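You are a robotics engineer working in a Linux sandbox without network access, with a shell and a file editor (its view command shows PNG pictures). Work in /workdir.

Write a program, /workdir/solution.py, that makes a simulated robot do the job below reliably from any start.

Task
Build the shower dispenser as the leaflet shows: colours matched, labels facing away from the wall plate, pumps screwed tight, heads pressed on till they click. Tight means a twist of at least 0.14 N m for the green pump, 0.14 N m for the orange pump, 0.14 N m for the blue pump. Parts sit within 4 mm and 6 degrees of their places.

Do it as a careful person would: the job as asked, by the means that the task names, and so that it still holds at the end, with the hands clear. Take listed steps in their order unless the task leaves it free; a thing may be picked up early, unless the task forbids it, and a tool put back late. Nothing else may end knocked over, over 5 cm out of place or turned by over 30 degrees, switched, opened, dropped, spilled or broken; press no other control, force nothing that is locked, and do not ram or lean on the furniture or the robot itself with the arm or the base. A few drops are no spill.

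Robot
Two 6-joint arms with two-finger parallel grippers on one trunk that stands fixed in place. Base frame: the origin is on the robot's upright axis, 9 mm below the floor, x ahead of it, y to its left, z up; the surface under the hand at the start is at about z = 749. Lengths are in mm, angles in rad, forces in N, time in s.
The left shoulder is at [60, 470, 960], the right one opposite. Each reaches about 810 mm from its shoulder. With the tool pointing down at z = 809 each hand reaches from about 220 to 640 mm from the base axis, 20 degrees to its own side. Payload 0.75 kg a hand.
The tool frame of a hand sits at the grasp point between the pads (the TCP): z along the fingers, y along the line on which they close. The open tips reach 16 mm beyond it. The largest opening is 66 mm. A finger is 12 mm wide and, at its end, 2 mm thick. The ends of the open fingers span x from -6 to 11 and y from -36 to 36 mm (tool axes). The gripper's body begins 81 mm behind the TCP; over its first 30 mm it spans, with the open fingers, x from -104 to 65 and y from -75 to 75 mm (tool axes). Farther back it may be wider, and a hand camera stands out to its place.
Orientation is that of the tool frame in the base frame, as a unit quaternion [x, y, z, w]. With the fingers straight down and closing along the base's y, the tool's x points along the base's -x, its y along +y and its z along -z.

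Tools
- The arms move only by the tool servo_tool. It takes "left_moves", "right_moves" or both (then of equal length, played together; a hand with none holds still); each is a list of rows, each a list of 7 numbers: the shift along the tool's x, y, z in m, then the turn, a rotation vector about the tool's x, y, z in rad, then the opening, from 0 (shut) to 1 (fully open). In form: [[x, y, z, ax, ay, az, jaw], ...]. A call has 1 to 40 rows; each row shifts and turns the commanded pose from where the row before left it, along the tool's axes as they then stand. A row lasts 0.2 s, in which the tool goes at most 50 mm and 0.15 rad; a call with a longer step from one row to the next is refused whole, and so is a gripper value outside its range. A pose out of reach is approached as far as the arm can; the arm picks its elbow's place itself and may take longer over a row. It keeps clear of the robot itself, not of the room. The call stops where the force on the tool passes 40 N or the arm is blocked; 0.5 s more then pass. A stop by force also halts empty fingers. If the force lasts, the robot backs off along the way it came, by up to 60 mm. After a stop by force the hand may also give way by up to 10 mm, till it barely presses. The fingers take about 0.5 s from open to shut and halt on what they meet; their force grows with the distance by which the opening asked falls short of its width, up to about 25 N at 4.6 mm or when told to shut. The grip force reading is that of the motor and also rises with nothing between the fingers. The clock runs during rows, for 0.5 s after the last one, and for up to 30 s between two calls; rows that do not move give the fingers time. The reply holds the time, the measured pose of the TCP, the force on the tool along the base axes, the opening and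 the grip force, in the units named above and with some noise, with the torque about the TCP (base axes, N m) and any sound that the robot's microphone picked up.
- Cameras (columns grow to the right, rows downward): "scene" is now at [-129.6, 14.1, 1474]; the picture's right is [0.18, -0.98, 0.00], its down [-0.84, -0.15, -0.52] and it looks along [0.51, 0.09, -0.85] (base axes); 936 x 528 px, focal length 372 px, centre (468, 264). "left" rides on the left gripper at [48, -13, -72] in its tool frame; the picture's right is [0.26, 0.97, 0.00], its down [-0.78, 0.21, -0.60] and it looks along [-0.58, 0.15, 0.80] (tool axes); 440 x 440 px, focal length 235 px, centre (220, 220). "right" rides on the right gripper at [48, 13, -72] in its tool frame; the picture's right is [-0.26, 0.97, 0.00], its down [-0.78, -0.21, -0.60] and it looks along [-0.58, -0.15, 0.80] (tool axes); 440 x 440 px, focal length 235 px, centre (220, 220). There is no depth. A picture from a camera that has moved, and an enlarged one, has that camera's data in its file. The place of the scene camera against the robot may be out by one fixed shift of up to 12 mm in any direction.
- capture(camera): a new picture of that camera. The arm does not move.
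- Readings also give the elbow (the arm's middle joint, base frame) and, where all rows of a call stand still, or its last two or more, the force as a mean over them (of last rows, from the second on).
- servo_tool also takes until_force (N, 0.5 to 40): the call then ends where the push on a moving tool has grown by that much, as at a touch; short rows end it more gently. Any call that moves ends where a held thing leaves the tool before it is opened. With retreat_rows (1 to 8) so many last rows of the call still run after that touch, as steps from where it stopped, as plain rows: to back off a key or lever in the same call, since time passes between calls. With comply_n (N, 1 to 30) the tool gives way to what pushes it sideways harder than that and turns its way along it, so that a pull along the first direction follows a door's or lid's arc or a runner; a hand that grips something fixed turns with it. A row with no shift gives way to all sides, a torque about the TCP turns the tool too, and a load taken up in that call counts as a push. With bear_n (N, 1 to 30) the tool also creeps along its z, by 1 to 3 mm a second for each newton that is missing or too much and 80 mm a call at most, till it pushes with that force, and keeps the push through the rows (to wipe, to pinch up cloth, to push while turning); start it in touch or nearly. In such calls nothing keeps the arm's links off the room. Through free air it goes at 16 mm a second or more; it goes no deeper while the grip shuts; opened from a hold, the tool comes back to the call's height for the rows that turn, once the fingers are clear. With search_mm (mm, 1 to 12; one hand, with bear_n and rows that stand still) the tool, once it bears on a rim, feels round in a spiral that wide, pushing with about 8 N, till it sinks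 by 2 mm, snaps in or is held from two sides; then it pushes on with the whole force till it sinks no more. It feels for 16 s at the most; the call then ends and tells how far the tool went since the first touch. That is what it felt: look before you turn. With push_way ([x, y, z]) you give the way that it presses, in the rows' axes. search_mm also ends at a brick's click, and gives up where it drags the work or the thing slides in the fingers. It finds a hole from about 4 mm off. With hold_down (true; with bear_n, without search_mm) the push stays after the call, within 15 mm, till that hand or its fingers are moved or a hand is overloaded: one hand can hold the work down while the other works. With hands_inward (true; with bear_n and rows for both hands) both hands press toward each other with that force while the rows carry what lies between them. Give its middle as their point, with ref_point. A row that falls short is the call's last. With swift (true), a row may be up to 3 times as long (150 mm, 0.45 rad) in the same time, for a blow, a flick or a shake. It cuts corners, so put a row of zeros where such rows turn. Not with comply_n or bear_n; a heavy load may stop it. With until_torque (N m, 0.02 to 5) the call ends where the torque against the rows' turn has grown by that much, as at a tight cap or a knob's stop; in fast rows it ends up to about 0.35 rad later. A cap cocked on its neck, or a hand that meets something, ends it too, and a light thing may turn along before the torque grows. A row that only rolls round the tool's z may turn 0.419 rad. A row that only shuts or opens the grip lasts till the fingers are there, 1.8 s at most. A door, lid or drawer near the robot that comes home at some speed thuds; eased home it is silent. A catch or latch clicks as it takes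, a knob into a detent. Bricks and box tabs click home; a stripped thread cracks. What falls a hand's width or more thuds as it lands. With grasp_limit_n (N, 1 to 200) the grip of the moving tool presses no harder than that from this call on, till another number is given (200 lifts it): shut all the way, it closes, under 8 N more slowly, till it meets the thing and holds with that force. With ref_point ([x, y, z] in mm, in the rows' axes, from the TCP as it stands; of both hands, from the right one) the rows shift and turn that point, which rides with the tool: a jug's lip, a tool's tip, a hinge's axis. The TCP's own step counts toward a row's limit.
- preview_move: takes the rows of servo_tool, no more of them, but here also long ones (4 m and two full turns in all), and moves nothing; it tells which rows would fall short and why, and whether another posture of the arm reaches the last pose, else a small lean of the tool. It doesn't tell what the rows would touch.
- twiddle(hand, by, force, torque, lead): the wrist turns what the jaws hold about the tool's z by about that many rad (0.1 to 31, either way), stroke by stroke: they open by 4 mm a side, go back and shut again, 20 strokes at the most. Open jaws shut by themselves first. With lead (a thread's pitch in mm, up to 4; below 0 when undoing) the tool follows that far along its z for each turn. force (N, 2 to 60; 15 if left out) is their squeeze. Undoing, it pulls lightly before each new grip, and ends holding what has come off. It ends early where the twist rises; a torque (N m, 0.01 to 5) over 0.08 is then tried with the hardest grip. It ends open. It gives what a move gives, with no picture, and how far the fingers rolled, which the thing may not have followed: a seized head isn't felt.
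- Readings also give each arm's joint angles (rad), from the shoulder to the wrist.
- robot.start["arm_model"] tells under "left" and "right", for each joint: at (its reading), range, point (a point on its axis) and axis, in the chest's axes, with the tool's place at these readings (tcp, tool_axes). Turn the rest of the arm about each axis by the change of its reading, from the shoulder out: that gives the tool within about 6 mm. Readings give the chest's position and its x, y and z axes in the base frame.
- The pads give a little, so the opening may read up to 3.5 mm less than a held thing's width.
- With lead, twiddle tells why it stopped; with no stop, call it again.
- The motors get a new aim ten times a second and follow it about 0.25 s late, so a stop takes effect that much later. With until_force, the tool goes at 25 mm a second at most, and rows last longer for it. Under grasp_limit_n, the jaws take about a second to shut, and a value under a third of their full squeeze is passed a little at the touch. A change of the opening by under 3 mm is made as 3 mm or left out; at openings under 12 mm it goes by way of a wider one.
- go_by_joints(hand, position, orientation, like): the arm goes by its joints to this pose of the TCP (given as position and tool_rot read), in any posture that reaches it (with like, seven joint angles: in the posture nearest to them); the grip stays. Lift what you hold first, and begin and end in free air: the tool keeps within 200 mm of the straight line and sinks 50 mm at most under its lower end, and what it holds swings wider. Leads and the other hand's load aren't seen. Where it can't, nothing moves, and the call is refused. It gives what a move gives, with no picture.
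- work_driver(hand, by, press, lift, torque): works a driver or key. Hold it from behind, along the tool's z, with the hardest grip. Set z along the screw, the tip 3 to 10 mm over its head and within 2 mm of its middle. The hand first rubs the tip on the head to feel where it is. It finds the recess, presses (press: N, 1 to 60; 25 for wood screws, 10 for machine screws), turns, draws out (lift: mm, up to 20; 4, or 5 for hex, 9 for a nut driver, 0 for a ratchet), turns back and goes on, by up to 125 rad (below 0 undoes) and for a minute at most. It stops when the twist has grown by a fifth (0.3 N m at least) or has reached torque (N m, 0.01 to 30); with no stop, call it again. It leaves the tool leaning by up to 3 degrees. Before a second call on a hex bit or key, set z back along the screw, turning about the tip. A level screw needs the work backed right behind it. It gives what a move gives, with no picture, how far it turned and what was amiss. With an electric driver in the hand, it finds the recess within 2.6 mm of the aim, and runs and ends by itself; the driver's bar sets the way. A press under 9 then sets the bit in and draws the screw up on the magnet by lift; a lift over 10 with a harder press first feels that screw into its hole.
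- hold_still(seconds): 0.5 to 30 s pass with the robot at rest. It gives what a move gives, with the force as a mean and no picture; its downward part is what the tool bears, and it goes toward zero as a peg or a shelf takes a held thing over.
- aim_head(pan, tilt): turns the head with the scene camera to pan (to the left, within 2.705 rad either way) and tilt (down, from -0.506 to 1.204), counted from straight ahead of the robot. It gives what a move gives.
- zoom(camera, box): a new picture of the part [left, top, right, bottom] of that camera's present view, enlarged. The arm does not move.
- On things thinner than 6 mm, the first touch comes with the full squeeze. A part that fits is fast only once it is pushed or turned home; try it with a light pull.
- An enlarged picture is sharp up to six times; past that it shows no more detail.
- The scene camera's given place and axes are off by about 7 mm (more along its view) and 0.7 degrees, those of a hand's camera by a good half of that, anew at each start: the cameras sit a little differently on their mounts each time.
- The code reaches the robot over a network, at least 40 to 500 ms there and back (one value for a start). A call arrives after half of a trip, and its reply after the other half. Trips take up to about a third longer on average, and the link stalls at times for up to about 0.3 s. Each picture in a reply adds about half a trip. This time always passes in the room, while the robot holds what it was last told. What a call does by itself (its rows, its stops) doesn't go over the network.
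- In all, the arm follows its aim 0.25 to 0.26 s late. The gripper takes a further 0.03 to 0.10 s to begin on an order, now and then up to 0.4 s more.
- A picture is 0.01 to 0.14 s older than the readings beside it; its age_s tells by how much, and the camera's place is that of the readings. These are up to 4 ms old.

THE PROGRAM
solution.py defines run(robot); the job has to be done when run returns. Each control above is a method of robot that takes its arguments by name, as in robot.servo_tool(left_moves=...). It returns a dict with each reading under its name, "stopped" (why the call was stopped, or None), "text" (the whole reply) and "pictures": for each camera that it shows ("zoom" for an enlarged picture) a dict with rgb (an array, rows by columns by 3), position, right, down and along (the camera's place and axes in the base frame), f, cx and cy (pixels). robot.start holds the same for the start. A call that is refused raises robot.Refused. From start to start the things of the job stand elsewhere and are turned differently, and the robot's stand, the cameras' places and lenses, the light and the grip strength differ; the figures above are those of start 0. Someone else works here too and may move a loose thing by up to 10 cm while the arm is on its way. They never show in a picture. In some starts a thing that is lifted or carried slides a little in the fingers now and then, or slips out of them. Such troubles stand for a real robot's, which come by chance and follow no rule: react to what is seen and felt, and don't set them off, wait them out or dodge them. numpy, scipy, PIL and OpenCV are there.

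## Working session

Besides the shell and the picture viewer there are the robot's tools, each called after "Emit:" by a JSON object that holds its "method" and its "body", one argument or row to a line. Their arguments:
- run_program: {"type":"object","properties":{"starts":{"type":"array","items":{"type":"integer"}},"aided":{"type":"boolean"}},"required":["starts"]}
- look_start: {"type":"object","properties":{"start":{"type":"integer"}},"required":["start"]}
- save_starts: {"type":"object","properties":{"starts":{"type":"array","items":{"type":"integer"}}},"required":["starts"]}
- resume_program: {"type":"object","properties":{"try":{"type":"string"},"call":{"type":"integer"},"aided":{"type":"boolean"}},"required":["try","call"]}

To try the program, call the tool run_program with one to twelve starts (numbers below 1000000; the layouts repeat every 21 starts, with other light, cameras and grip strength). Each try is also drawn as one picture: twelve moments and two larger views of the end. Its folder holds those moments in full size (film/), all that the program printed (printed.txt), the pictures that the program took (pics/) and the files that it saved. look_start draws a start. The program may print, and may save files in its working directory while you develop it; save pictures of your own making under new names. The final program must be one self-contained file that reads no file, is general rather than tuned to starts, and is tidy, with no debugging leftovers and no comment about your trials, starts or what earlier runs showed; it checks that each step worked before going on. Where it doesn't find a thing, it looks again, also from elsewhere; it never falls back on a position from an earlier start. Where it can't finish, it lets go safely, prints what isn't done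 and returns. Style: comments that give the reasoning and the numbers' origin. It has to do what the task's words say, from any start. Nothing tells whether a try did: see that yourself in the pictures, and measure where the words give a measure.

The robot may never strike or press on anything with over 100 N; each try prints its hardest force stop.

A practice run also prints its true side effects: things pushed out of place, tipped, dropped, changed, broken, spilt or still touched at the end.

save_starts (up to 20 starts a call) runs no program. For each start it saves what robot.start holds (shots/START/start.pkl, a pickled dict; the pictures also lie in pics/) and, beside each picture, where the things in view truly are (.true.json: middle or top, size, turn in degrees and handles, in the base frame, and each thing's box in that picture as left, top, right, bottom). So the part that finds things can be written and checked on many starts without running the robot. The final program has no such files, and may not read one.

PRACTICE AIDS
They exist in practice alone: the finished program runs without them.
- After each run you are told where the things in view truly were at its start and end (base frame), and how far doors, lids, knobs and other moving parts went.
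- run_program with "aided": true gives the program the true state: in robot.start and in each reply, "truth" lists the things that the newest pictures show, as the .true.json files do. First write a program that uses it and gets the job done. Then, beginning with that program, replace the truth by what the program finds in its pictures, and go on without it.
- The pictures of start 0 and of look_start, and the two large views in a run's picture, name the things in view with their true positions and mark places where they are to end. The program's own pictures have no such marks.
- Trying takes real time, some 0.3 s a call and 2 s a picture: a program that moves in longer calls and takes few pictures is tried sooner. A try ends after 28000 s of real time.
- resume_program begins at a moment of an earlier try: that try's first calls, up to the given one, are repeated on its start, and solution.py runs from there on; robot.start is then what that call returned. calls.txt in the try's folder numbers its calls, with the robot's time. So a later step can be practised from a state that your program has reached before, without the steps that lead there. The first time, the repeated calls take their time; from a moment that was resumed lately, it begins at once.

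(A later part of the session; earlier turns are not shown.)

```bash
cd /workdir && cat src/30_vision.py src/40_kinematics.py
```

```text
# ---------------------------------------------------------------------------------------------
# Fitting a shape to a picture. Poses here are in the camera's frame: x right, y down, z along.
# ---------------------------------------------------------------------------------------------

BRIGHT, GREY = 0, 4  # picture signals besides the three colours, which keep their own numbers
# How much bluer than the beige table each colourless material looks (log of blue over yellow).
# Shadows and glints hardly change this, which makes it the best sign of metal and white parts.
GREYNESS = np.array([0, 0, 0, 0, 0.07, 0.14, 0.03, 0])
EDGE_SLOPE = np.array([0.04, 0.035, 0.05, 0.05, 0.009])  # change per pixel that counts as half an edge
DICE = np.random.default_rng(0)


def meets_balls(rays, balls):
    along = np.maximum(rays @ balls[:, :3].T, 0)
    return ((balls[:, :3] ** 2).sum(1) - along ** 2 < balls[:, 3] ** 2).any(-1)


class Picture:
    """A picture in units of the table's colour, which takes out exposure and colour cast.

    fingers are balls, in the camera's frame, round what shows of the hand that carries the camera.
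    """

    def __init__(self, balanced, focal, centre, fingers=None):
        self.focal, self.centre = focal, np.array(centre) - 0.5
        trace("raw", self, balanced, focal, centre, fingers)
        self.size = np.array(balanced.shape[1::-1])
        r, g, b = cv2.split(cv2.GaussianBlur(balanced, (0, 0), 0.8) + np.float32(0.04))
        level = (r + g + b) / 3
        grey = np.clip(cv2.GaussianBlur(np.log(2 * b / (r + g)), (0, 0), 0.6), -0.1, 0.3)
        # Each colour's signal is about zero on that plastic, lit or shaded, and lower on everything else.
        self.signals = [np.log(level), 0.66 * g - (r + b) / 2, 0.42 * r - (g + b) / 2, 0.48 * b - (r + g) / 2, grey]
        self.label = np.full(level.shape, TABLE, np.uint8)
        self.label[grey > 0.04] = WHITE
        self.label[grey > 0.10] = METAL
        robot = (level < 0.33) | (grey > 0.05) if fingers is None else self._cover(fingers)
        self.label[robot & (level < 0.58)] = BLACK
        self.label[(g > 1.15 * r + 0.03) & (g > 1.04 * b + 0.01)] = GREEN
        self.label[(r > 1.2 * g + 0.04) & (g > 1.05 * b)] = ORANGE
        self.label[(b > 1.45 * r + 0.05) & (b > 1.2 * g + 0.02)] = BLUE
        self._responses = {}

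    def _cover(self, balls):
        coarse = self.size // 4
        met = meets_balls(self.rays(grid(np.arange(coarse[1]), np.arange(coarse[0]))[:, ::-1] * 4 + 1.5), balls)
        return cv2.resize(met.reshape(coarse[::-1]).astype(np.uint8), self.size.tolist()) > 0

    def pixels(self, points):
        return points[..., :2] / np.maximum(points[..., 2:], 1) * self.focal + self.centre

    def rays(self, pixels):
        return unit(np.c_[(pixels - self.centre) / self.focal, np.ones(len(pixels))])

    def label_at(self, pixels):
        """What each pixel shows; beyond the picture's rim it counts as hidden, like the robot's black."""
        whole = np.rint(pixels).astype(int)
        inside = np.clip(whole, 0, self.size - 1)
        return np.where((whole == inside).all(-1), self.label[inside[..., 1], inside[..., 0]], BLACK)

    def response(self, signal, octant):
        """How clearly (0 to 255) a signal steps up in one of eight directions, at every pixel."""
        if signal not in self._responses:
            gx, gy = (cv2.Sobel(self.signals[signal], cv2.CV_32F, k, 1 - k, scale=1 / 8) for k in (1, 0))
            scale = 255 / (gx * gx + gy * gy + np.float32(EDGE_SLOPE[signal] ** 2))
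            near = np.ones((5, 5), np.uint8)
            if signal in COLOURS:
                own = (self.label == signal).astype(np.uint8)
                scale *= cv2.morphologyEx(own, cv2.MORPH_GRADIENT, near)
            else:
                scale *= cv2.erode((self.label != BLACK).astype(np.uint8), near)
            along = [gx * float(np.cos(a)) + gy * float(np.sin(a)) for a in full_circle(8)]
            self._responses[signal] = [
                (np.maximum(along[k] ** 2 - along[k - 2] ** 2 / 2, 0) * scale
                 * ((along[k] > 0) | (signal == BRIGHT))).astype(np.uint8) for k in range(8)]
        return self._responses[signal][octant]


def cast_scene(items, rays):
    """Distance, material, face and item number that each ray meets among (shape, pose) items."""
    depth = np.full(len(rays), FAR)
    material, face, owner = np.full(len(rays), TABLE), np.full(len(rays), -1), np.full(len(rays), -1)
    for number, (shape, T) in enumerate(items):
        middle = carry(T, shape.middle)
        near = np.flatnonzero(middle @ middle - (rays @ middle) ** 2 < shape.reach ** 2)
        if len(near):
            d, m, f = shape.cast(inverse(T)[:3, 3], rays[near] @ T[:3, :3])
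            first = d < depth[near]
            hit = near[first]
            depth[hit], material[hit], face[hit], owner[hit] = d[first], m[first], f[first], number
    return depth, material, face, owner


def grazed(T, rays, face):
    """Which rays meet a box's flat face nearly edge on, where it mirrors its surroundings and loses its colour."""
    return (face < 3) & (abs((rays * T.T[face % 3, :3]).sum(-1)) < 0.2)


class Outline:
    """The edge samples of a shape that should show, with the step in the picture that each expects."""

    def __init__(self, picture, shape, T, others=()):
        self.picture = picture
        points, tangents = carry(T, shape.points), shape.tangents @ T[:3, :3].T
        graze = np.clip(1 - (shape.radii / np.linalg.norm(points, axis=1)) ** 2, 0.01, 1)[:, None]
        points = points * graze + unit(np.cross(tangents, points)) * shape.radii[:, None] * np.sqrt(graze)
        pixels = picture.pixels(points)
        framed = (points[:, 2] > 20) & ((pixels > 3) & (pixels < picture.size - 4)).all(1)
        points, tangents, radii = points[framed], tangents[framed], shape.radii[framed]
        normals = unit(np.cross(tangents, points))

        # Rays to a sample and just to either side of it tell whether it is in view and parts two surfaces.
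        # Two more, farther aside, tell whether the colours there are wide enough to be made out.
        pixel = points[:, 2:] / picture.focal
        gap = np.maximum(0.6, 0.8 * pixel)
        rays = unit(np.vstack([points + aside * normals for aside in (-gap, gap, 0, -2.6 * pixel, 2.6 * pixel)]))
        depth, material, face, owner = (a.reshape(5, -1) for a in cast_scene([(shape, T), *others], rays))
        colours = np.where(material <= BLUE, material, TABLE)
        slack = 6 * gap[:, 0] + abs(radii) / 2
        in_front, own = depth < np.linalg.norm(points, axis=1) - slack, owner[:2] == 0
        in_view = own.any(0) & ~in_front[2] & (own | ~in_front[:2]).all(0) & (material != BLACK).all(0)
        in_view &= (colours[:2] == colours[3:]).all(0) | (pixel[:, 0] < 0.25)
        fold = (abs(depth[0] - depth[1]) > slack) | (owner[0] != owner[1]) | ((face[0] != face[1]) & (radii == 0))
        # The folds of sheet metal lie too close together to be told apart at less than a pixel a mm.
        keep = in_view & ((material[0] != material[1]) | (fold & ((material[0] <= WHITE) | (gap[:, 0] < 0.8))))

        points, material, own = points[keep], material[:2, keep], own[:, keep]
        self.pixels, self.normals = picture.pixels(points), unit(normals[keep, :2])
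        self.scale = picture.focal / points[:, 2]  # pixels per mm
        self.outward, self.colours = 1.0 * own[0] - own[1], colours[:2, keep]
        a, b = material
        cases = [(a == b) | (material >= METAL).all(0), self.colours[1] > 0, self.colours[0] > 0]
        self.signal = np.select(cases, [BRIGHT, b, a], GREY)
        self.sign = np.select(cases, [1, 1, -1], np.sign(GREYNESS[b] - GREYNESS[a]))
        self.any_colour = own & grazed(T, unit(points), face[:2, keep])
        doubtful = [cases[0] | self.any_colour.any(0), (material == METAL_SIDE).any(0), self.signal == GREY]
        length = np.linalg.norm(np.cross(tangents[keep], unit(points)), axis=1)  # less than 1 if foreshortened
        self.trust = np.select(doubtful, [0.3, 0.4, 0.7], 1) * np.minimum(1.3 * length, 1)
        # How far each sample moves in the picture (u and v) with a twist of the shape.
        rows = np.concatenate([np.tile(np.eye(2), (len(points), 1, 1)), -(points[:, :2] / points[:, 2:])[..., None]], 2)
        rows = rows @ T[:3, :3] * self.scale[:, None, None]
        self.motion = np.concatenate([rows, np.cross(carry(inverse(T), points)[:, None], rows)], 2)

    def __len__(self):
        return len(self.pixels)

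    def steps(self, reach):
        """Offsets along each sample's normal at which a fitting step lies, and how well it fits (0 to 1)."""
        offsets = np.arange(-reach - 3, reach + 4)
        line = self.pixels[:, None] + offsets[:, None] * self.normals[:, None]
        profile = np.zeros(line.shape[:2])
        for signal, aside in itertools.product(np.unique(self.signal), (-1.5, 0, 1.5)):
            own = self.signal == signal
            at = (line[own] + aside * (self.normals[own, None, ::-1] * (1, -1))).astype(np.float32)
            profile[own] += cv2.remap(self.picture.signals[signal], at, None, cv2.INTER_LINEAR) / 3
        slope = (profile[:, 3:-1] - profile[:, 1:-3]) / 2 * self.sign[:, None]
        slope = np.where((self.signal == BRIGHT)[:, None], abs(slope), slope)
        before, here, after = slope[:, :-2], slope[:, 1:-1], slope[:, 2:]
        peak = (here >= before) & (here > after) & (here > 0)
        fine = np.where(peak, (after - before) / (2 * np.maximum(2 * here - before - after, 1e-9)), 0)
        label = self.picture.label_at(line)
        label = np.where((label == WHITE) | (label == METAL), TABLE, label)
        sides = (([label[:, :-6], label[:, 6:]] == self.colours[..., None]) | self.any_colour[..., None]).all(0)
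        # A step in colour is the smaller the deeper the shade.
        shade = np.exp(self.picture.signals[BRIGHT][tuple(self.pixels.astype(int).T[::-1])])
        half = EDGE_SLOPE[self.signal] * np.where(np.isin(self.signal, list(COLOURS)), np.clip(shade, 0.3, 1), 1)
        return offsets[3:-3] + fine, peak * sides * here ** 2 / (here ** 2 + half[:, None] ** 2)

    def uncovered(self):
        """Which samples have no black of the robot beside them."""
        beside = self.pixels + np.array([-3, 3])[:, None, None] * self.normals
        return (self.picture.label_at(beside) != BLACK).all(0)


class EdgeField:
    """Edge responses in a window of a picture, widened by a tolerance, for scoring many guesses at once."""

    def __init__(self, picture, low, high, tolerance):
        self.picture, self.tolerance, self.maps = picture, max(1, int(round(tolerance))), {}
        self.low = np.clip(low, 0, picture.size - 3).astype(int)
        self.high = np.clip(high, self.low + 3, picture.size).astype(int)

    def _map(self, signal, octant):
        if (signal, octant) not in self.maps:
            window = self.picture.response(signal, octant)[self.low[1]:self.high[1], self.low[0]:self.high[0]]
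            width = 2 * self.tolerance + 1
            wide = cv2.blur(cv2.dilate(window, np.ones((width, width), np.uint8)), (width, width))
            self.maps[signal, octant] = np.pad(wide, 1)
        return self.maps[signal, octant]

    def score(self, outline, displacements):
        """Summed response for each guess; displacements is guesses x (samples or 1) x 2, in pixels."""
        way = outline.normals * outline.sign[:, None]
        keys = outline.signal * 8 + np.rint(np.arctan2(way[:, 1], way[:, 0]) * 4 / np.pi).astype(int) % 8
        at = np.clip((displacements + (outline.pixels - self.low + 1.5)).astype(np.int32), 0, self.high - self.low + 1)
        total = np.zeros(len(at))
        for key in np.unique(keys):
            own = keys == key
            total += self._map(*divmod(key, 8))[at[:, own, 1], at[:, own, 0]] @ outline.trust[own]
        return total / 255


class Fit:
    """The pose near a guess, within its covariance, at which a shape's outline meets the picture's edges.

    quality (0 to 1) is the share of the outline that was met, less any wrong colour inside it, and
    seen is the length of outline that could be judged. info and pull are the evidence in information
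    form, for the twist from the guess.
    """

    def __init__(self, picture, shape, guess, covariance, others):
        self.picture, self.shape, self.guess, self.others = picture, shape, guess, others
        self.covariance = covariance + np.diag([1e-3] * 3 + [1e-7] * 3)
        self.twist, self.quality, self.seen = np.zeros(6), 0.0, 0.0
        if self._search() and self._refine():
            self.quality *= self._colour_agreement() ** 2

    @property
    def pose(self):
        return self.guess @ from_twist(self.twist)

    @property
    def surprise(self):
        """The squared distance from the guess, in standard deviations."""
        return self.twist @ np.linalg.solve(self.covariance, self.twist)

    def evidence(self, covariance):
        """Twice the log likelihood of what was seen, had the guess had this covariance."""
        gain = np.eye(6) + covariance @ self.info
        return self.pull @ np.linalg.solve(gain, covariance @ self.pull) - np.linalg.slogdet(gain)[1]

    def _outline(self):
        outline = Outline(self.picture, self.shape, self.pose, self.others)
        return outline if len(outline) >= 10 else None

    def _search(self):
        """Draws guesses from an ever narrower cloud until the edges are within a pixel or two."""
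        root, inverse_covariance = np.linalg.cholesky(self.covariance) * 1.3, np.linalg.inv(self.covariance)
        while outline := self._outline():
            blur = np.sqrt(((outline.motion @ root) ** 2).sum(2).mean())
            if blur < max(1.5, 0.4 * outline.scale.mean()):
                return True
            changes = np.vstack([np.zeros(6), DICE.normal(size=(700, 6)) @ root.T])
            field = EdgeField(self.picture, outline.pixels.min(0) - 4 * blur, outline.pixels.max(0) + 4 * blur,
                              min(0.35 * blur, 5 * outline.scale.mean()))
            score = field.score(outline, np.tensordot(changes, outline.motion, (1, 2))) / outline.trust.sum()
            twists = self.twist + changes
            self.twist = twists[np.argmax(score - 0.002 * (twists @ inverse_covariance * twists).sum(1))]
            root = root * 0.45
        return False

    def _refine(self):
        """Least squares on the nearest fitting steps, with a narrowing tolerance against false ones."""
        prior = np.linalg.inv(self.covariance)
        for widths in ((5, 4, 3), (2.5, 2, 1.5), (1.3, 1.2, 1.2)):
            outline = self._outline()
            if not outline:
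                return False
            noise = np.hypot(0.45, 0.15 * outline.scale)  # half a pixel, and the models' own 0.15 mm
            offsets, strength = outline.steps(int(2 * widths[0] * noise.mean()) + 1)
            rows = (outline.normals[..., None] * outline.motion).sum(1) / noise[:, None]
            offsets, change = offsets / noise[:, None], np.zeros(6)
            swell = outline.outward[:, None] * (np.isin(outline.signal, list(COLOURS))[:, None] == (True, False))
            for width in widths:
                match = strength * np.exp(-((offsets - (rows @ change)[:, None]) / width) ** 2 / 2)
                target = (match * offsets).sum(1) / (match.sum(1) + 1e-9)
                weight = outline.trust * match.sum(1) / (match.sum(1) + 0.1)
                # Neighbouring samples err together, so a whole outline counts as 25 measurements at most. Blur
                # may swell or shrink its coloured and its grey stretches by half the noise, whatever the pose.
                share = weight / (1 + weight.sum() / 25)
                weighted, swelling = rows.T * share, swell.T * share
                weighted -= weighted @ swell @ np.linalg.solve(swelling @ swell + 4 * np.eye(2), swelling)
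                self.info = weighted @ rows
                self.pull = weighted @ target + self.info @ self.twist
                change = np.linalg.solve(self.info + prior, self.pull) - self.twist
            self.twist = self.twist + change
        judged = outline.uncovered() | (weight > 0.5 * outline.trust)
        self.seen = outline.trust[judged].sum() * min(self.shape.spacing, 4)
        self.quality = weight[judged].sum() / (outline.trust[judged].sum() + 1)
        return True

    def _colour_agreement(self):
        """Share of the shape's area that shows the colour it should; this tells which way a label faces."""
        corners = np.clip(self.picture.pixels(carry(self.pose, self.shape.corners)), 0, self.picture.size - 1)
        pixels = grid(*np.linspace(corners.min(0), corners.max(0), 28).T)
        rays = self.picture.rays(pixels)
        _, material, face, owner = cast_scene([(self.shape, self.pose), *self.others], rays)
        label = self.picture.label_at(pixels + grid((-1, 1), (-1, 1))[:, None])
        judged = (owner == 0) & (label != BLACK).all(0) & (material != METAL_SIDE) & ~grazed(self.pose, rays, face)
        agree = np.where(material <= BLUE, label == material, ~np.isin(label, list(COLOURS))).any(0)
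        return (agree[judged].sum() + 2) / (judged.sum() + 3)


# ---------------------------------------------------------------------------------------------
# Arm kinematics. Link lengths and joint ranges are those of robot.start["arm_model"], whose third
# joint is a dummy; the six others are waist, shoulder, elbow, forearm roll, wrist pitch and roll.
# ---------------------------------------------------------------------------------------------

UPPER_ARM, UPPER_ARM_KINK, FOREARM, HAND = 305.85, 0.19596, 300.0, 199.8
# The ranges keep a margin, and keep the elbow and the wrist bent, away from their singular postures.
JOINT_LOW = np.array([-1.3, -1.1, 0.42, -2.8, 0.25, -2.92])
JOINT_HIGH = np.array([1.6, 1.17, 2.9, 2.8, 2.12, 2.92])


def chain(side, q):
    """Points and axes of the six joints, and the tool's pose, by the nominal model (side: right 1, left -1)."""
    waist = shift(60, -470 * side, 960) @ turn("z", side * q[0])
    elbow = waist @ turn("y", q[1] + UPPER_ARM_KINK) @ shift(z=UPPER_ARM) @ turn("y", q[2] - UPPER_ARM_KINK)
    wrist = elbow @ shift(z=FOREARM) @ turn("z", side * q[3])
    tool = wrist @ turn("y", q[4]) @ turn("z", side * q[5]) @ shift(z=HAND)
    points = np.array([T[:3, 3] for T in (waist, waist, elbow, wrist, wrist, wrist)])
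    axes = np.array([side * waist[:3, 2], waist[:3, 1], waist[:3, 1],
                     side * wrist[:3, 2], wrist[:3, 1], side * tool[:3, 2]])
    return points, axes, tool


def joints_for(side, tools):
    """Joint angles for tool poses (one or an array) by the nominal model; out of reach, the elbow is straight."""
    wrist = tools[..., :3, 3] - HAND * tools[..., :3, 2] - (60, -470 * side, 960)
    span = np.linalg.norm(wrist, axis=-1)
    waist = np.arctan2(wrist[..., 1], wrist[..., 0])
    lift = np.arccos(np.clip((UPPER_ARM ** 2 + span ** 2 - FOREARM ** 2) / (2 * UPPER_ARM * span), -1, 1))
    bend = np.arccos(np.clip((span ** 2 - UPPER_ARM ** 2 - FOREARM ** 2) / (2 * UPPER_ARM * FOREARM), -1, 1))
    shoulder = np.arccos(wrist[..., 2] / span) - lift
    cw, sw, cp, sp = (f(a)[..., None] for a in (waist, shoulder + bend) for f in (np.cos, np.sin))
    outward = cw * tools[..., 0, :3] + sw * tools[..., 1, :3]
    x = cp * outward - sp * tools[..., 2, :3]
    y = cw * tools[..., 1, :3] - sw * tools[..., 0, :3]
    z = sp * outward + cp * tools[..., 2, :3]
    return np.stack([side * waist, shoulder - UPPER_ARM_KINK, bend + UPPER_ARM_KINK,
                     side * np.arctan2(y[..., 2], x[..., 2]), np.arccos(np.clip(z[..., 2], -1, 1)),
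                     side * np.arctan2(z[..., 1], -z[..., 0])], -1)


def within_range(q):
    return ((q > JOINT_LOW) & (q < JOINT_HIGH)).all(-1)


def weight_torques(side, q):
    """Torque (N m) of the arm's own weight on each joint, taking 0.8 kg for each of its three links."""
    points, axes, tool = chain(side, q)
    middles = ((points[1] + points[2]) / 2, (points[2] + points[3]) / 2, carry(tool, (-10, 0, -110)))
    torques = np.zeros(6)
    for middle, joints in zip(middles, (2, 3, 6)):
        arm = (middle - points) / 1000
        torques[:joints] += 7.8 * (arm[:, 0] * axes[:, 1] - arm[:, 1] * axes[:, 0])[:joints]
    return torques
```

```bash
cd /workdir && cat src/50_world.py src/55_parts.py
```

```text
# ---------------------------------------------------------------------------------------------
# The map: one Kalman filter over the parts' poses and the errors of arms and cameras.
# Its frame is the base frame, levelled with the table.
# ---------------------------------------------------------------------------------------------

FREE = 1e3  # a standard deviation that leaves a direction open


class Filter:
    """Holds the joint covariance; each node keeps its own mean and owns a slice of the state."""

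    SIZE = 162  # two arms of 24 numbers, and 6 each for three cameras, the table and 15 things

    def __init__(self):
        self.nodes, self.used, self.covariance = [], 0, np.zeros((self.SIZE, self.SIZE))

    def add(self, node, sigma):
        node.slot = slice(self.used, self.used + len(sigma))
        node.rows = np.eye(self.SIZE)[node.slot]
        self.covariance[node.slot, node.slot] = np.diag(np.square(sigma))
        self.used += len(sigma)
        self.nodes.append(node)

    def doubt(self, rows):
        return rows @ self.covariance @ rows.T

    def update(self, rows, info, pull):
        """Takes in evidence, in information form, on the six quantities rows @ state."""
        gain = self.covariance @ rows.T @ np.linalg.inv(np.eye(6) + info @ self.doubt(rows))
        self.covariance -= gain @ info @ rows @ self.covariance
        self.covariance = (self.covariance + self.covariance.T) / 2
        for node in self.nodes:
            node.nudge(gain[node.slot] @ pull)

    def redefine(self, slot, rows):
        """From now on the state's slot stands for rows @ state."""
        change = np.eye(self.SIZE)
        change[slot] = rows
        self.covariance = change @ self.covariance @ change.T

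    def loosen(self, parts, frame, sigma):
        """The parts may have moved as one body, by sigma along and about this frame's axes."""
        rows = sum(part.rows.T @ part.stirred(frame, sigma) for part in parts)
        self.covariance += rows @ rows.T

    def hand_over(self, node, holder):
        """From now on the node rides with this holder, or, with none, stays where it is."""
        T, rows = relative(node, holder) if holder else node.locate()
        self.redefine(node.slot, rows)
        node.local, node.holder = T, holder

    def pin(self, node, reference, wanted, sigma):
        """The node is at this pose in the reference's frame, within sigma along and about that frame's axes."""
        T, rows = relative(node, reference)
        axes = upright_axes(T) / sigma
        self.update(rows, axes @ axes.T, axes @ axes.T @ to_twist(inverse(T) @ wanted))


def relative(node, reference):
    """Pose of a node in another's frame, and the rows that give its error twist from the state."""
    (T, rows), (base, base_rows) = node.locate(), reference.locate()
    T = inverse(base) @ T
    return T, rows - adjoint(inverse(T)) @ base_rows


class Body:
    """A node with a pose of its own, in the map or in the hand that holds it."""

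    def __init__(self, kalman, local, sigma):
        self.local, self.holder = local, None
        kalman.add(self, sigma)

    def nudge(self, twist):
        self.local = self.local @ from_twist(twist)

    def locate(self):
        if self.holder is None:
            return self.local, self.rows
        T, rows = self.holder.locate()
        return T @ self.local, self.rows + adjoint(inverse(self.local)) @ rows

    @property
    def pose(self):
        return self.locate()[0]


class ArmModel:
    """Where an arm's tool truly is, given the joint angles that are read.

    The errors are an offset and a give under load for each joint, and a twist of the whole arm. Against
    measured poses these leave about 0.4 mm and 0.1 degrees; that rest, the play, is drawn anew as the arm moves.
    """

    OFFSET, GIVE, BASE, PLAY = (slice(k, k + 6) for k in range(0, 24, 6))
    PLAY_SIGMA = np.array([0.4] * 3 + [0.002] * 3)

    def __init__(self, kalman, side, q):
        self.kalman, self.side, self.q, self.errors = kalman, side, q, np.zeros(24)
        self.shoulder = shift(60, -470 * side, 960)
        self._located = None
        kalman.add(self, np.r_[0.015, 0.02, 0.02, 0.03, 0.03, 0.04, 0, 0.002, 0.004, 0.012, 0.012, 0,
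                               [7] * 3, [0.004] * 3, self.PLAY_SIGMA])

    def nudge(self, change):
        self.errors, self._located = self.errors + change, None

    def _base(self):
        return self.shoulder @ from_twist(self.errors[self.BASE]) @ inverse(self.shoulder)

    def _bend(self, q):
        return self.errors[self.OFFSET] + self.errors[self.GIVE] * weight_torques(self.side, q)

    def true_chain(self, q):
        """True joint points and tool pose at the read angles q."""
        points, _, tool = chain(self.side, q + self._bend(q))
        return carry(self._base(), points), self._base() @ tool @ from_twist(self.errors[self.PLAY])

    def locate(self):
        if self._located is None:
            points, axes, tool = chain(self.side, self.q + self._bend(self.q))
            screws = adjoint(inverse(tool)) @ np.c_[np.cross(points, axes), axes].T
            rows = np.c_[screws, screws * weight_torques(self.side, self.q),
                         adjoint(inverse(tool) @ self.shoulder), np.eye(6)]
            self._located = self.true_chain(self.q)[1], rows @ self.rows
        return self._located

    @property
    def pose(self):
        return self.locate()[0]

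    def solve(self, tools):
        """The angles to be read with the tool truly at these poses; for an array, the give is taken as it is now."""
        q = joints_for(self.side, inverse(self._base()) @ tools @ inverse(from_twist(self.errors[self.PLAY])))
        return q - self._bend(q - self._bend(q) if q.ndim == 1 else self.q)

    def moved_to(self, q):
        kept = np.exp(-np.linalg.norm(q - self.q) / 0.5 - 0.03)
        slot = slice(self.slot.stop - 6, self.slot.stop)
        self.kalman.redefine(slot, kept * self.rows[self.PLAY])
        self.kalman.covariance[slot, slot] += np.diag(self.PLAY_SIGMA ** 2) * (1 - kept ** 2)
        self.errors[self.PLAY] *= kept
        self.q, self._located = q, None


# ---------------------------------------------------------------------------------------------
# The things on the table
# ---------------------------------------------------------------------------------------------

# Standard deviations of a thing's pose about a way of resting, along and about the table's axes.
FLAT = np.array([FREE, FREE, 0.1, 0.001, 0.001, FREE])
PROPPED = np.array([FREE, FREE, 10, 0.2, 0.2, FREE])


def resting(shape, rotation):
    """The shape so turned, with its lowest point on the table."""
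    return shift(z=-carry(rotation, shape.skin)[:, 2].min()) @ rotation


class Part(Body):
    """rests lists the ways the part can lie on the table, the usual one first."""

    def __init__(self, kalman, kind, material, shape, rests=(np.eye(4),), anchor=None):
        super().__init__(kalman, np.eye(4), np.zeros(6))
        self.kind, self.material, self.shape = kind, material, shape
        self.name = f"{COLOURS[material]} {kind}" if material in COLOURS else kind
        self.rests = [resting(shape, rotation) for rotation in rests]
        self.anchor = shape.middle if anchor is None else np.array(anchor)  # the middle of its coloured patch
        self.round = kind in ("collar", "pump")
        self.shows = np.r_[np.ones(5), 0 if self.round else 1]
        self.known = False

    def without_spin(self, covariance):
        """No picture shows a round part's turn about its axis, so that turn is kept as it is."""
        return covariance * np.outer(self.shows, self.shows)

    def stirred(self, frame, sigma):
        """A root of the covariance that comes of moving it by sigma along and about a frame's axes."""
        return self.shows[:, None] * adjoint(inverse(self.pose) @ frame) * sigma

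    @property
    def pivot(self):
        """The frame about which it moves unseen: the hand that holds it, or the map's axes at its anchor."""
        return self.holder.pose @ shift(TIP_SIDE, 0, 10) if self.holder else shift(*carry(self.pose, self.anchor))


def make_parts(kalman):
    """All things, large before small: what is found early explains the patches that it covers."""
    on_side = [turn("y", np.pi / 2) @ turn("z", a) for a in full_circle(4)]
    parts = [Part(kalman, "bottle", c, bottle_shape(c), [np.eye(4), *on_side]) for c in COLOURS]
    parts += [Part(kalman, "rack", WHITE, rack_shape(), anchor=(0, 0, 120)),
              Part(kalman, "bracket", METAL, bracket_shape()),
              Part(kalman, "plate", METAL, plate_shape())]
    # A pump lies on its cap and the end of its tube, which slopes it by 0.13 rad.
    parts += [Part(kalman, "pump", c, pump_shape(c), [turn("y", np.pi / 2 - 0.13)], (0, 0, 10)) for c in COLOURS]
    parts += [Part(kalman, "collar", c, collar_shape(c)) for c in COLOURS]
    parts += [Part(kalman, "head", c, head_shape(c)) for c in COLOURS]
    return {(part.kind, part.material): part for part in parts}
```

```bash
cd /workdir && cat src/60_sight.py
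```

```text
# ---------------------------------------------------------------------------------------------
# Looking
# ---------------------------------------------------------------------------------------------

GOOD_FIT, FAIR_FIT = 0.55, 0.42  # the quality that a part needs when found anew, and right where it is expected
DECK = block_shape((-300, -640, 700), (185, 640, 833), BLACK)  # the plate on which the arms stand
LEAFLET = block_shape((0, -450, 0), (150, 300, 310), WHITE)
# How far a thing may have moved since it was last seen: untouched, touched, shoved, and in the fingers.
STILL = np.array([0.15, 0.15, 0.03, 3e-4, 3e-4, 0.001])
TOUCHED = np.array([2.5, 2.5, 0.1, 0.002, 0.002, 0.05])
MOVED = np.array([10, 10, 0.3, 0.005, 0.005, 0.2])
GRIPPED = np.array([1.5, 0.3, 1.5, 0.004, 0.05, 0.015])
SLIPPED = np.array([5, 1.5, 7, 0.02, 0.25, 0.1])


def camera_pose(data):
    u, _, v = np.linalg.svd(np.c_[data["right"], data["down"], data["along"]])
    return pose(u @ v, data["position"])


class Camera(Body):
    def __init__(self, kalman, name, data, local, sigma, holder=None):
        super().__init__(kalman, local, sigma)
        self.name, self.holder = name, holder
        self.focal, self.centre = data["f"], np.array([data["cx"], data["cy"]])
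        self.size = np.array(data["rgb"].shape[1::-1])
        self.tint = None  # the table's colour as this camera shows it, at unit brightness
        self.opening = FULL_OPENING

    def pixels(self, points):
        points = carry(inverse(self.pose), points)
        return points[..., :2] / np.maximum(points[..., 2:], 10) * self.focal + self.centre

    def fingers(self, opening):
        """Balls in a hand camera's frame that cover what it sees of its own hand."""
        balls = hand_balls(opening)
        balls = np.c_[carry(inverse(self.local), balls[:, :3]), balls[:, 3] + 2]
        return balls[np.linalg.norm(balls[:, :3], axis=1) > 1.3 * balls[:, 3]]

    def framed(self, points):
        """Which points, given in a hand camera's frame, are in its picture and not behind the open fingers."""
        inside = abs(points[:, :2]).max(1) * self.focal < points[:, 2] * self.size[0] / 2.1
        return inside & ~meets_balls(unit(points), self.fingers(FULL_OPENING))


class Sight:
    """Takes pictures and keeps the map in step with them."""

    def __init__(self, robot, kalman):
        self.robot, self.kalman = robot, kalman
        self.table = Body(kalman, shift(z=741), [0, 0, 10, 0, 0, 0])
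        self.parts = make_parts(kalman)
        self.table_rim = None
        self.scene = None

    def known(self):
        return [part for part in self.parts.values() if part.known]

    def on_plane(self, camera, rays, height=0.0):
        """Where rays of a camera meet the level plane at this height above the table."""
        T = camera.pose
        rays = rays @ T[:3, :3].T
        return T[:3, 3] + rays * (self.table.pose[2, 3] + height - T[2, 3]) / np.minimum(rays[:, 2:], -1e-3)

    def inside_rim(self, points):
        """How far inside the table's rim each point lies."""
        along = unit(np.roll(self.table_rim, -1, 0) - self.table_rim)
        offset = points[..., None, :2] - self.table_rim
        return (along[:, 0] * offset[..., 1] - along[:, 1] * offset[..., 0]).min(-1)

    def _balance(self, camera, data):
        """The picture divided by the table's colour in it."""
        rgb = data["rgb"].astype(np.float32)
        small = cv2.blur(rgb, (5, 5))[2::6, 2::6] + 1
        v, u = grid(np.arange(small.shape[0]), np.arange(small.shape[1])).T * 6 + 2
        x, y, _ = self.on_plane(camera, np.c_[u - data["cx"], v - data["cy"], np.full(len(u), data["f"])]).T
        level = small.mean(2).ravel()
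        tints = small.reshape(-1, 3) / level[:, None]
        # In front of the robot, most of what is bright and pale is table.
        likely = (abs(x - 470) < 220) & (abs(y) < 450) & (level > 60) & (np.ptp(tints, axis=1) < 0.6)
        if camera.tint is None:
            camera.tint = np.median(tints[likely], 0)
        alike = (abs(tints - camera.tint).max(1) < 0.025) & (level > 50)
        if (alike & likely).mean() > 0.15:
            camera.tint = np.median(tints[alike & likely], 0)
        brightness = np.percentile(level[alike], 60) if alike.mean() > 0.03 else 140
        return rgb / (camera.tint * brightness).astype(np.float32)

    def _zoom(self, camera, low, high):
        box = [int(v) for v in (*low, *high)]
        return self.robot.zoom(camera=camera.name, box=box)["pictures"]["zoom"]

    def picture(self, camera, points=None):
        """A new picture, enlarged (five times at most) to frame these points of the map."""
        size = camera.size
        if points is not None:
            pixels = np.clip(camera.pixels(points), 0, camera.size)
            size = camera.size * np.clip(((np.ptp(pixels, axis=0) + 24) / camera.size).max(), 0.2, 1)
        if size[0] > 0.9 * camera.size[0]:
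            data = self.robot.capture(camera=camera.name)["pictures"][camera.name]
        else:
            low = np.clip((pixels.min(0) + pixels.max(0) - size) / 2, 0, camera.size - size)
            data = self._zoom(camera, low, low + size)
        return Picture(self._balance(camera, data), data["f"], (data["cx"], data["cy"]),
                       camera.fingers(camera.opening) if camera.holder else None)

    def aim_scene_camera(self):
        """Points the head at the table, once and for all, and finds the table's rim."""
        self.robot.aim_head(pan=0, tilt=0.85)
        data = self.robot.capture(camera="scene")["pictures"]["scene"]
        self.scene = Camera(self.kalman, "scene", data, camera_pose(data), [7, 7, 9, 0.01, 0.01, 0.01])
        picture = Picture(self._balance(self.scene, data), data["f"], (data["cx"], data["cy"]))
        pixels = grid(np.arange(picture.size[1]), np.arange(picture.size[0]))[:, ::-1]
        points = self.on_plane(self.scene, picture.rays(pixels))
        top = (picture.label == TABLE) & (abs(picture.signals[GREY]) < 0.05) & (picture.signals[BRIGHT] > -0.4)
        top &= (points[:, 0] < 800).reshape(top.shape)
        top = cv2.morphologyEx(cv2.medianBlur(top.astype(np.uint8), 3), cv2.MORPH_OPEN, np.ones((5, 5), np.uint8))
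        _, patch, stats, _ = cv2.connectedComponentsWithStats(top)
        largest = points[patch.ravel() == 1 + stats[1:, cv2.CC_STAT_AREA].argmax(), :2]
        self.table_rim = cv2.approxPolyDP(cv2.convexHull(largest.astype(np.float32)), 6, True)[:, 0].astype(float)

    def panorama(self):
        """The whole table from the scene camera, put together from six pictures enlarged three times."""
        camera, tile = self.scene, self.scene.size // 3
        corners = camera.pixels(np.array([(x, y, z) for x, z in ((190, 730), (800, 1020)) for y in (-680, 680)]))
        low, high = np.clip([corners.min(0), corners.max(0) - tile], 0, camera.size - tile)
        origin = np.floor(np.minimum(low, high))
        size = tuple(3 * int(v) for v in np.maximum(low, high) + tile - origin)
        centre = 3 * (camera.centre - origin)
        total = np.zeros((size[1], size[0], 4), np.float32)
        for corner in grid(np.linspace(low[0], high[0], 3), np.linspace(low[1], high[1], 2)):
            data = self._zoom(camera, corner, corner + tile)
            # Weights that fade towards each tile's rim leave no seams to be taken for edges.
            fade = np.outer(*(np.minimum(np.arange(n) + 1, n - np.arange(n)) for n in data["rgb"].shape[:2]))
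            layer = np.dstack([self._balance(camera, data) * fade[..., None], fade]).astype(np.float32)
            scale = 3 * camera.focal / data["f"]
            offset = centre - 0.5 - scale * (np.array([data["cx"], data["cy"]]) - 0.5)
            total += cv2.warpAffine(layer, np.c_[np.eye(2) * scale, offset], size)
        return Picture(total[..., :3] / np.maximum(total[..., 3:], 1e-3), 3 * camera.focal, centre)

    def unhidden(self, eye, points, *ignored):
        """Which points have none of the known things between them and the eye."""
        view = shift(*-eye)
        items = [(DECK, view)] + [(part.shape, view @ part.pose) for part in self.known() if part not in ignored]
        return cast_scene(items, unit(points - eye))[0] > np.linalg.norm(points - eye, axis=1) - 3

    def _others(self, camera, part):
        view = inverse(camera.pose)
        return [(DECK, view)] + [(other.shape, view @ other.pose) for other in self.known() if other is not part]

    def follow(self, camera, picture, part, stirs=(STILL, MOVED)):
        """Fits a part near its place in the map, and takes a good fit in. Returns True if it is there,
        False if it clearly is not, and None if the picture cannot tell.

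        stirs are ever wider doubts about how far it has moved; the map takes over the first that explains it.
        """
        guess, rows = relative(part, camera)
        if part.kind == "rack":  # it is bolted down
            return True
        if picture.focal < 0.55 * np.linalg.norm(carry(guess, part.anchor)):  # pixels a mm
            return None
        others, doubt, best, missing = self._others(camera, part), self.kalman.doubt(rows), None, True
        for sigma in stirs:
            root = part.stirred(part.pivot, sigma)
            fit = Fit(picture, part.shape, guess, doubt + root @ root.T, others)
            trace("follow", camera, picture, part, fit)
            missing &= fit.seen > 40 and fit.quality < 0.3
            needed = FAIR_FIT if sigma is stirs[0] else max(GOOD_FIT, best[0].quality + 0.08 if best else 0)
            if fit.seen > 40 and fit.quality > needed and fit.surprise < 22:  # chance leaves 1 in 1000 above 22
                best = fit, root @ root.T
            if fit.seen <= 40 or (best and (sigma is STILL or fit.quality > 0.68)):
                break
        if best is None:
            return False if missing else None
        fit, stir = best
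        self.kalman.covariance[part.slot, part.slot] += max((0.03 * stir, 0.2 * stir, stir),
                                                            key=lambda stir: fit.evidence(doubt + stir))
        self.kalman.update(rows, fit.info, fit.pull)
        return True

    def _patches(self, camera, picture, part):
        """Boxes round the patches of the part's material, over the table, that no known thing explains."""
        mask = cv2.morphologyEx((picture.label == part.material).astype(np.uint8), cv2.MORPH_OPEN,
                                np.ones((3, 3), np.uint8))[::2, ::2].copy()
        v, u = np.nonzero(mask)
        rays = picture.rays(2.0 * np.c_[u, v])
        inside = np.maximum(*(self.inside_rim(self.on_plane(camera, rays, h)) for h in (0, part.anchor[2]))) > -40
        mask[v[~inside], u[~inside]] = 0
        v, u, rays = v[inside], u[inside], rays[inside]
        material = cast_scene(self._others(camera, part), rays)[1]
        explained = np.zeros_like(mask)
        explained[v, u] = material == part.material if part.material in COLOURS else material != TABLE
        mask[cv2.dilate(explained, np.ones((5, 5), np.uint8)) > 0] = 0
        mask = cv2.morphologyEx(mask, cv2.MORPH_CLOSE, np.ones((5, 5), np.uint8))
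        _, _, stats, middles = cv2.connectedComponentsWithStats(mask)
        distance = np.linalg.norm(self.on_plane(camera, picture.rays(2 * middles)) - camera.pose[:3, 3], axis=1)
        area = stats[:, cv2.CC_STAT_AREA] * (2 * distance / picture.focal) ** 2
        # A patch under a tenth of the part's usual area is too little to tell what it is.
        least = 40 if part.kind in ("collar", "pump", "head") else 500
        order = [k for k in np.argsort(-area) if k > 0 and area[k] > least][:8]
        return [(2.0 * stats[k, :2], 2.0 * (stats[k, :2] + stats[k, 2:4])) for k in order]

    def _guesses(self, camera, picture, part, rests):
        """For each patch, way of resting and heading: the best place of the part's outline, and its score."""
        view, guesses = inverse(camera.pose), []
        headings = {"collar": 1, "head": 24, "bottle": 24}.get(part.kind, 72)
        for patch, (low, high) in enumerate(self._patches(camera, picture, part)):
            middle = (low + high)[None] / 2
            scale = picture.focal / carry(view, self.on_plane(camera, picture.rays(middle)))[0, 2]
            tolerance = (4 if part.shape.reach > 100 else 2.5) * scale
            half = np.minimum(0.35 * (high - low), 100 * scale) + 0.3 * min(part.shape.reach, 60) * scale
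            shifts = grid(*(np.arange(-h, h, max(tolerance, h / 14)) for h in half))
            margin = 2 * part.shape.reach * scale
            field = EdgeField(picture, low - margin, high + margin, tolerance)
            for rest, angle in itertools.product(rests, full_circle(headings)):
                lying = self.table.pose @ turn("z", angle) @ rest
                anchor, height = carry(lying, part.anchor), carry(rest, part.anchor)[2]

                def placed(pixel):
                    return shift(*self.on_plane(camera, picture.rays(pixel), height)[0] - anchor) @ lying

                outline = Outline(picture, part.shape, view @ placed(middle))
                if len(outline) >= 10:
                    scores = field.score(outline, shifts[:, None]) / (outline.trust.sum() + 5)
                    guesses.append((scores.max(), patch, rest, placed(middle + shifts[scores.argmax()])))
        return sorted(guesses, key=lambda guess: -guess[0])

    def find(self, camera, picture, part, any_rest=False):
        """Searches the whole picture for a part, and enters it in the map if it is there."""
        view, others, tried, best = inverse(camera.pose), self._others(camera, part), [], None
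        table, table_rows = relative(self.table, camera)
        for _, patch, rest, T in self._guesses(camera, picture, part, part.rests if any_rest else part.rests[:1]):
            same_patch = [old for old_patch, old in tried if old_patch == patch]
            if len(same_patch) >= 4 or any(np.linalg.norm(to_twist(inverse(T) @ old)[3:]) < 0.4 for old in same_patch):
                continue
            tried.append((patch, T))
            camera_doubt = self.kalman.doubt(adjoint(inverse(T) @ self.table.pose) @ table_rows)
            for sigma in (PROPPED,) if part.kind == "pump" else (FLAT, PROPPED):
                doubt = spread(T, np.minimum(sigma, [3, 3, 3, 0.15, 0.15, 4 / part.shape.reach]))
                # Along the line of sight only the part's size tells where it is.
                sight = np.r_[unit(inverse(view @ T)[:3, 3]), 0, 0, 0]
                doubt += np.outer(sight, sight) * (camera_doubt[:3, :3].trace() + sigma[2] ** 2)
                doubt[3:, 3:] += camera_doubt[3:, 3:]
                fit = Fit(picture, part.shape, view @ T, part.without_spin(doubt), others)
                merit = fit.quality * fit.seen / (fit.seen + 15) - (0.1 if sigma is PROPPED else 0)
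                if fit.quality > GOOD_FIT and fit.seen > 50 and (best is None or merit > best[0]):
                    best = merit, fit, rest, sigma
                trace("find", camera, picture, part, fit)
                if not 0.2 < fit.quality < 0.75:
                    break
            if len(tried) >= 7:
                break
        if best is None:
            return False
        _, fit, rest, sigma = best
        part.local, part.holder, part.known = camera.pose @ fit.pose, None, True
        self.kalman.redefine(part.slot, 0 * part.rows)
        self.kalman.covariance[part.slot, part.slot] = part.without_spin(np.diag([50.0] * 3 + [0.5] * 3) ** 2)
        trust = 0.02 if part.kind == "rack" else 0.5  # the rack's model is only good enough to keep clear of it
        self.kalman.update(relative(part, camera)[1], trust * fit.info, trust * (fit.pull - fit.info @ fit.twist))
        self.lay(part, rest, sigma)
        trace("found", camera, picture, part, fit)
        return True

    def lay(self, part, rest, sigma):
        """Tells the map that the part rests on the table in this way."""
        T = inverse(self.table.pose) @ part.pose
        wanted = turn("z", heading(T @ inverse(rest))) @ rest
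        wanted[:2, 3] = T[:2, 3]
        self.kalman.pin(part, self.table, wanted, sigma)
```

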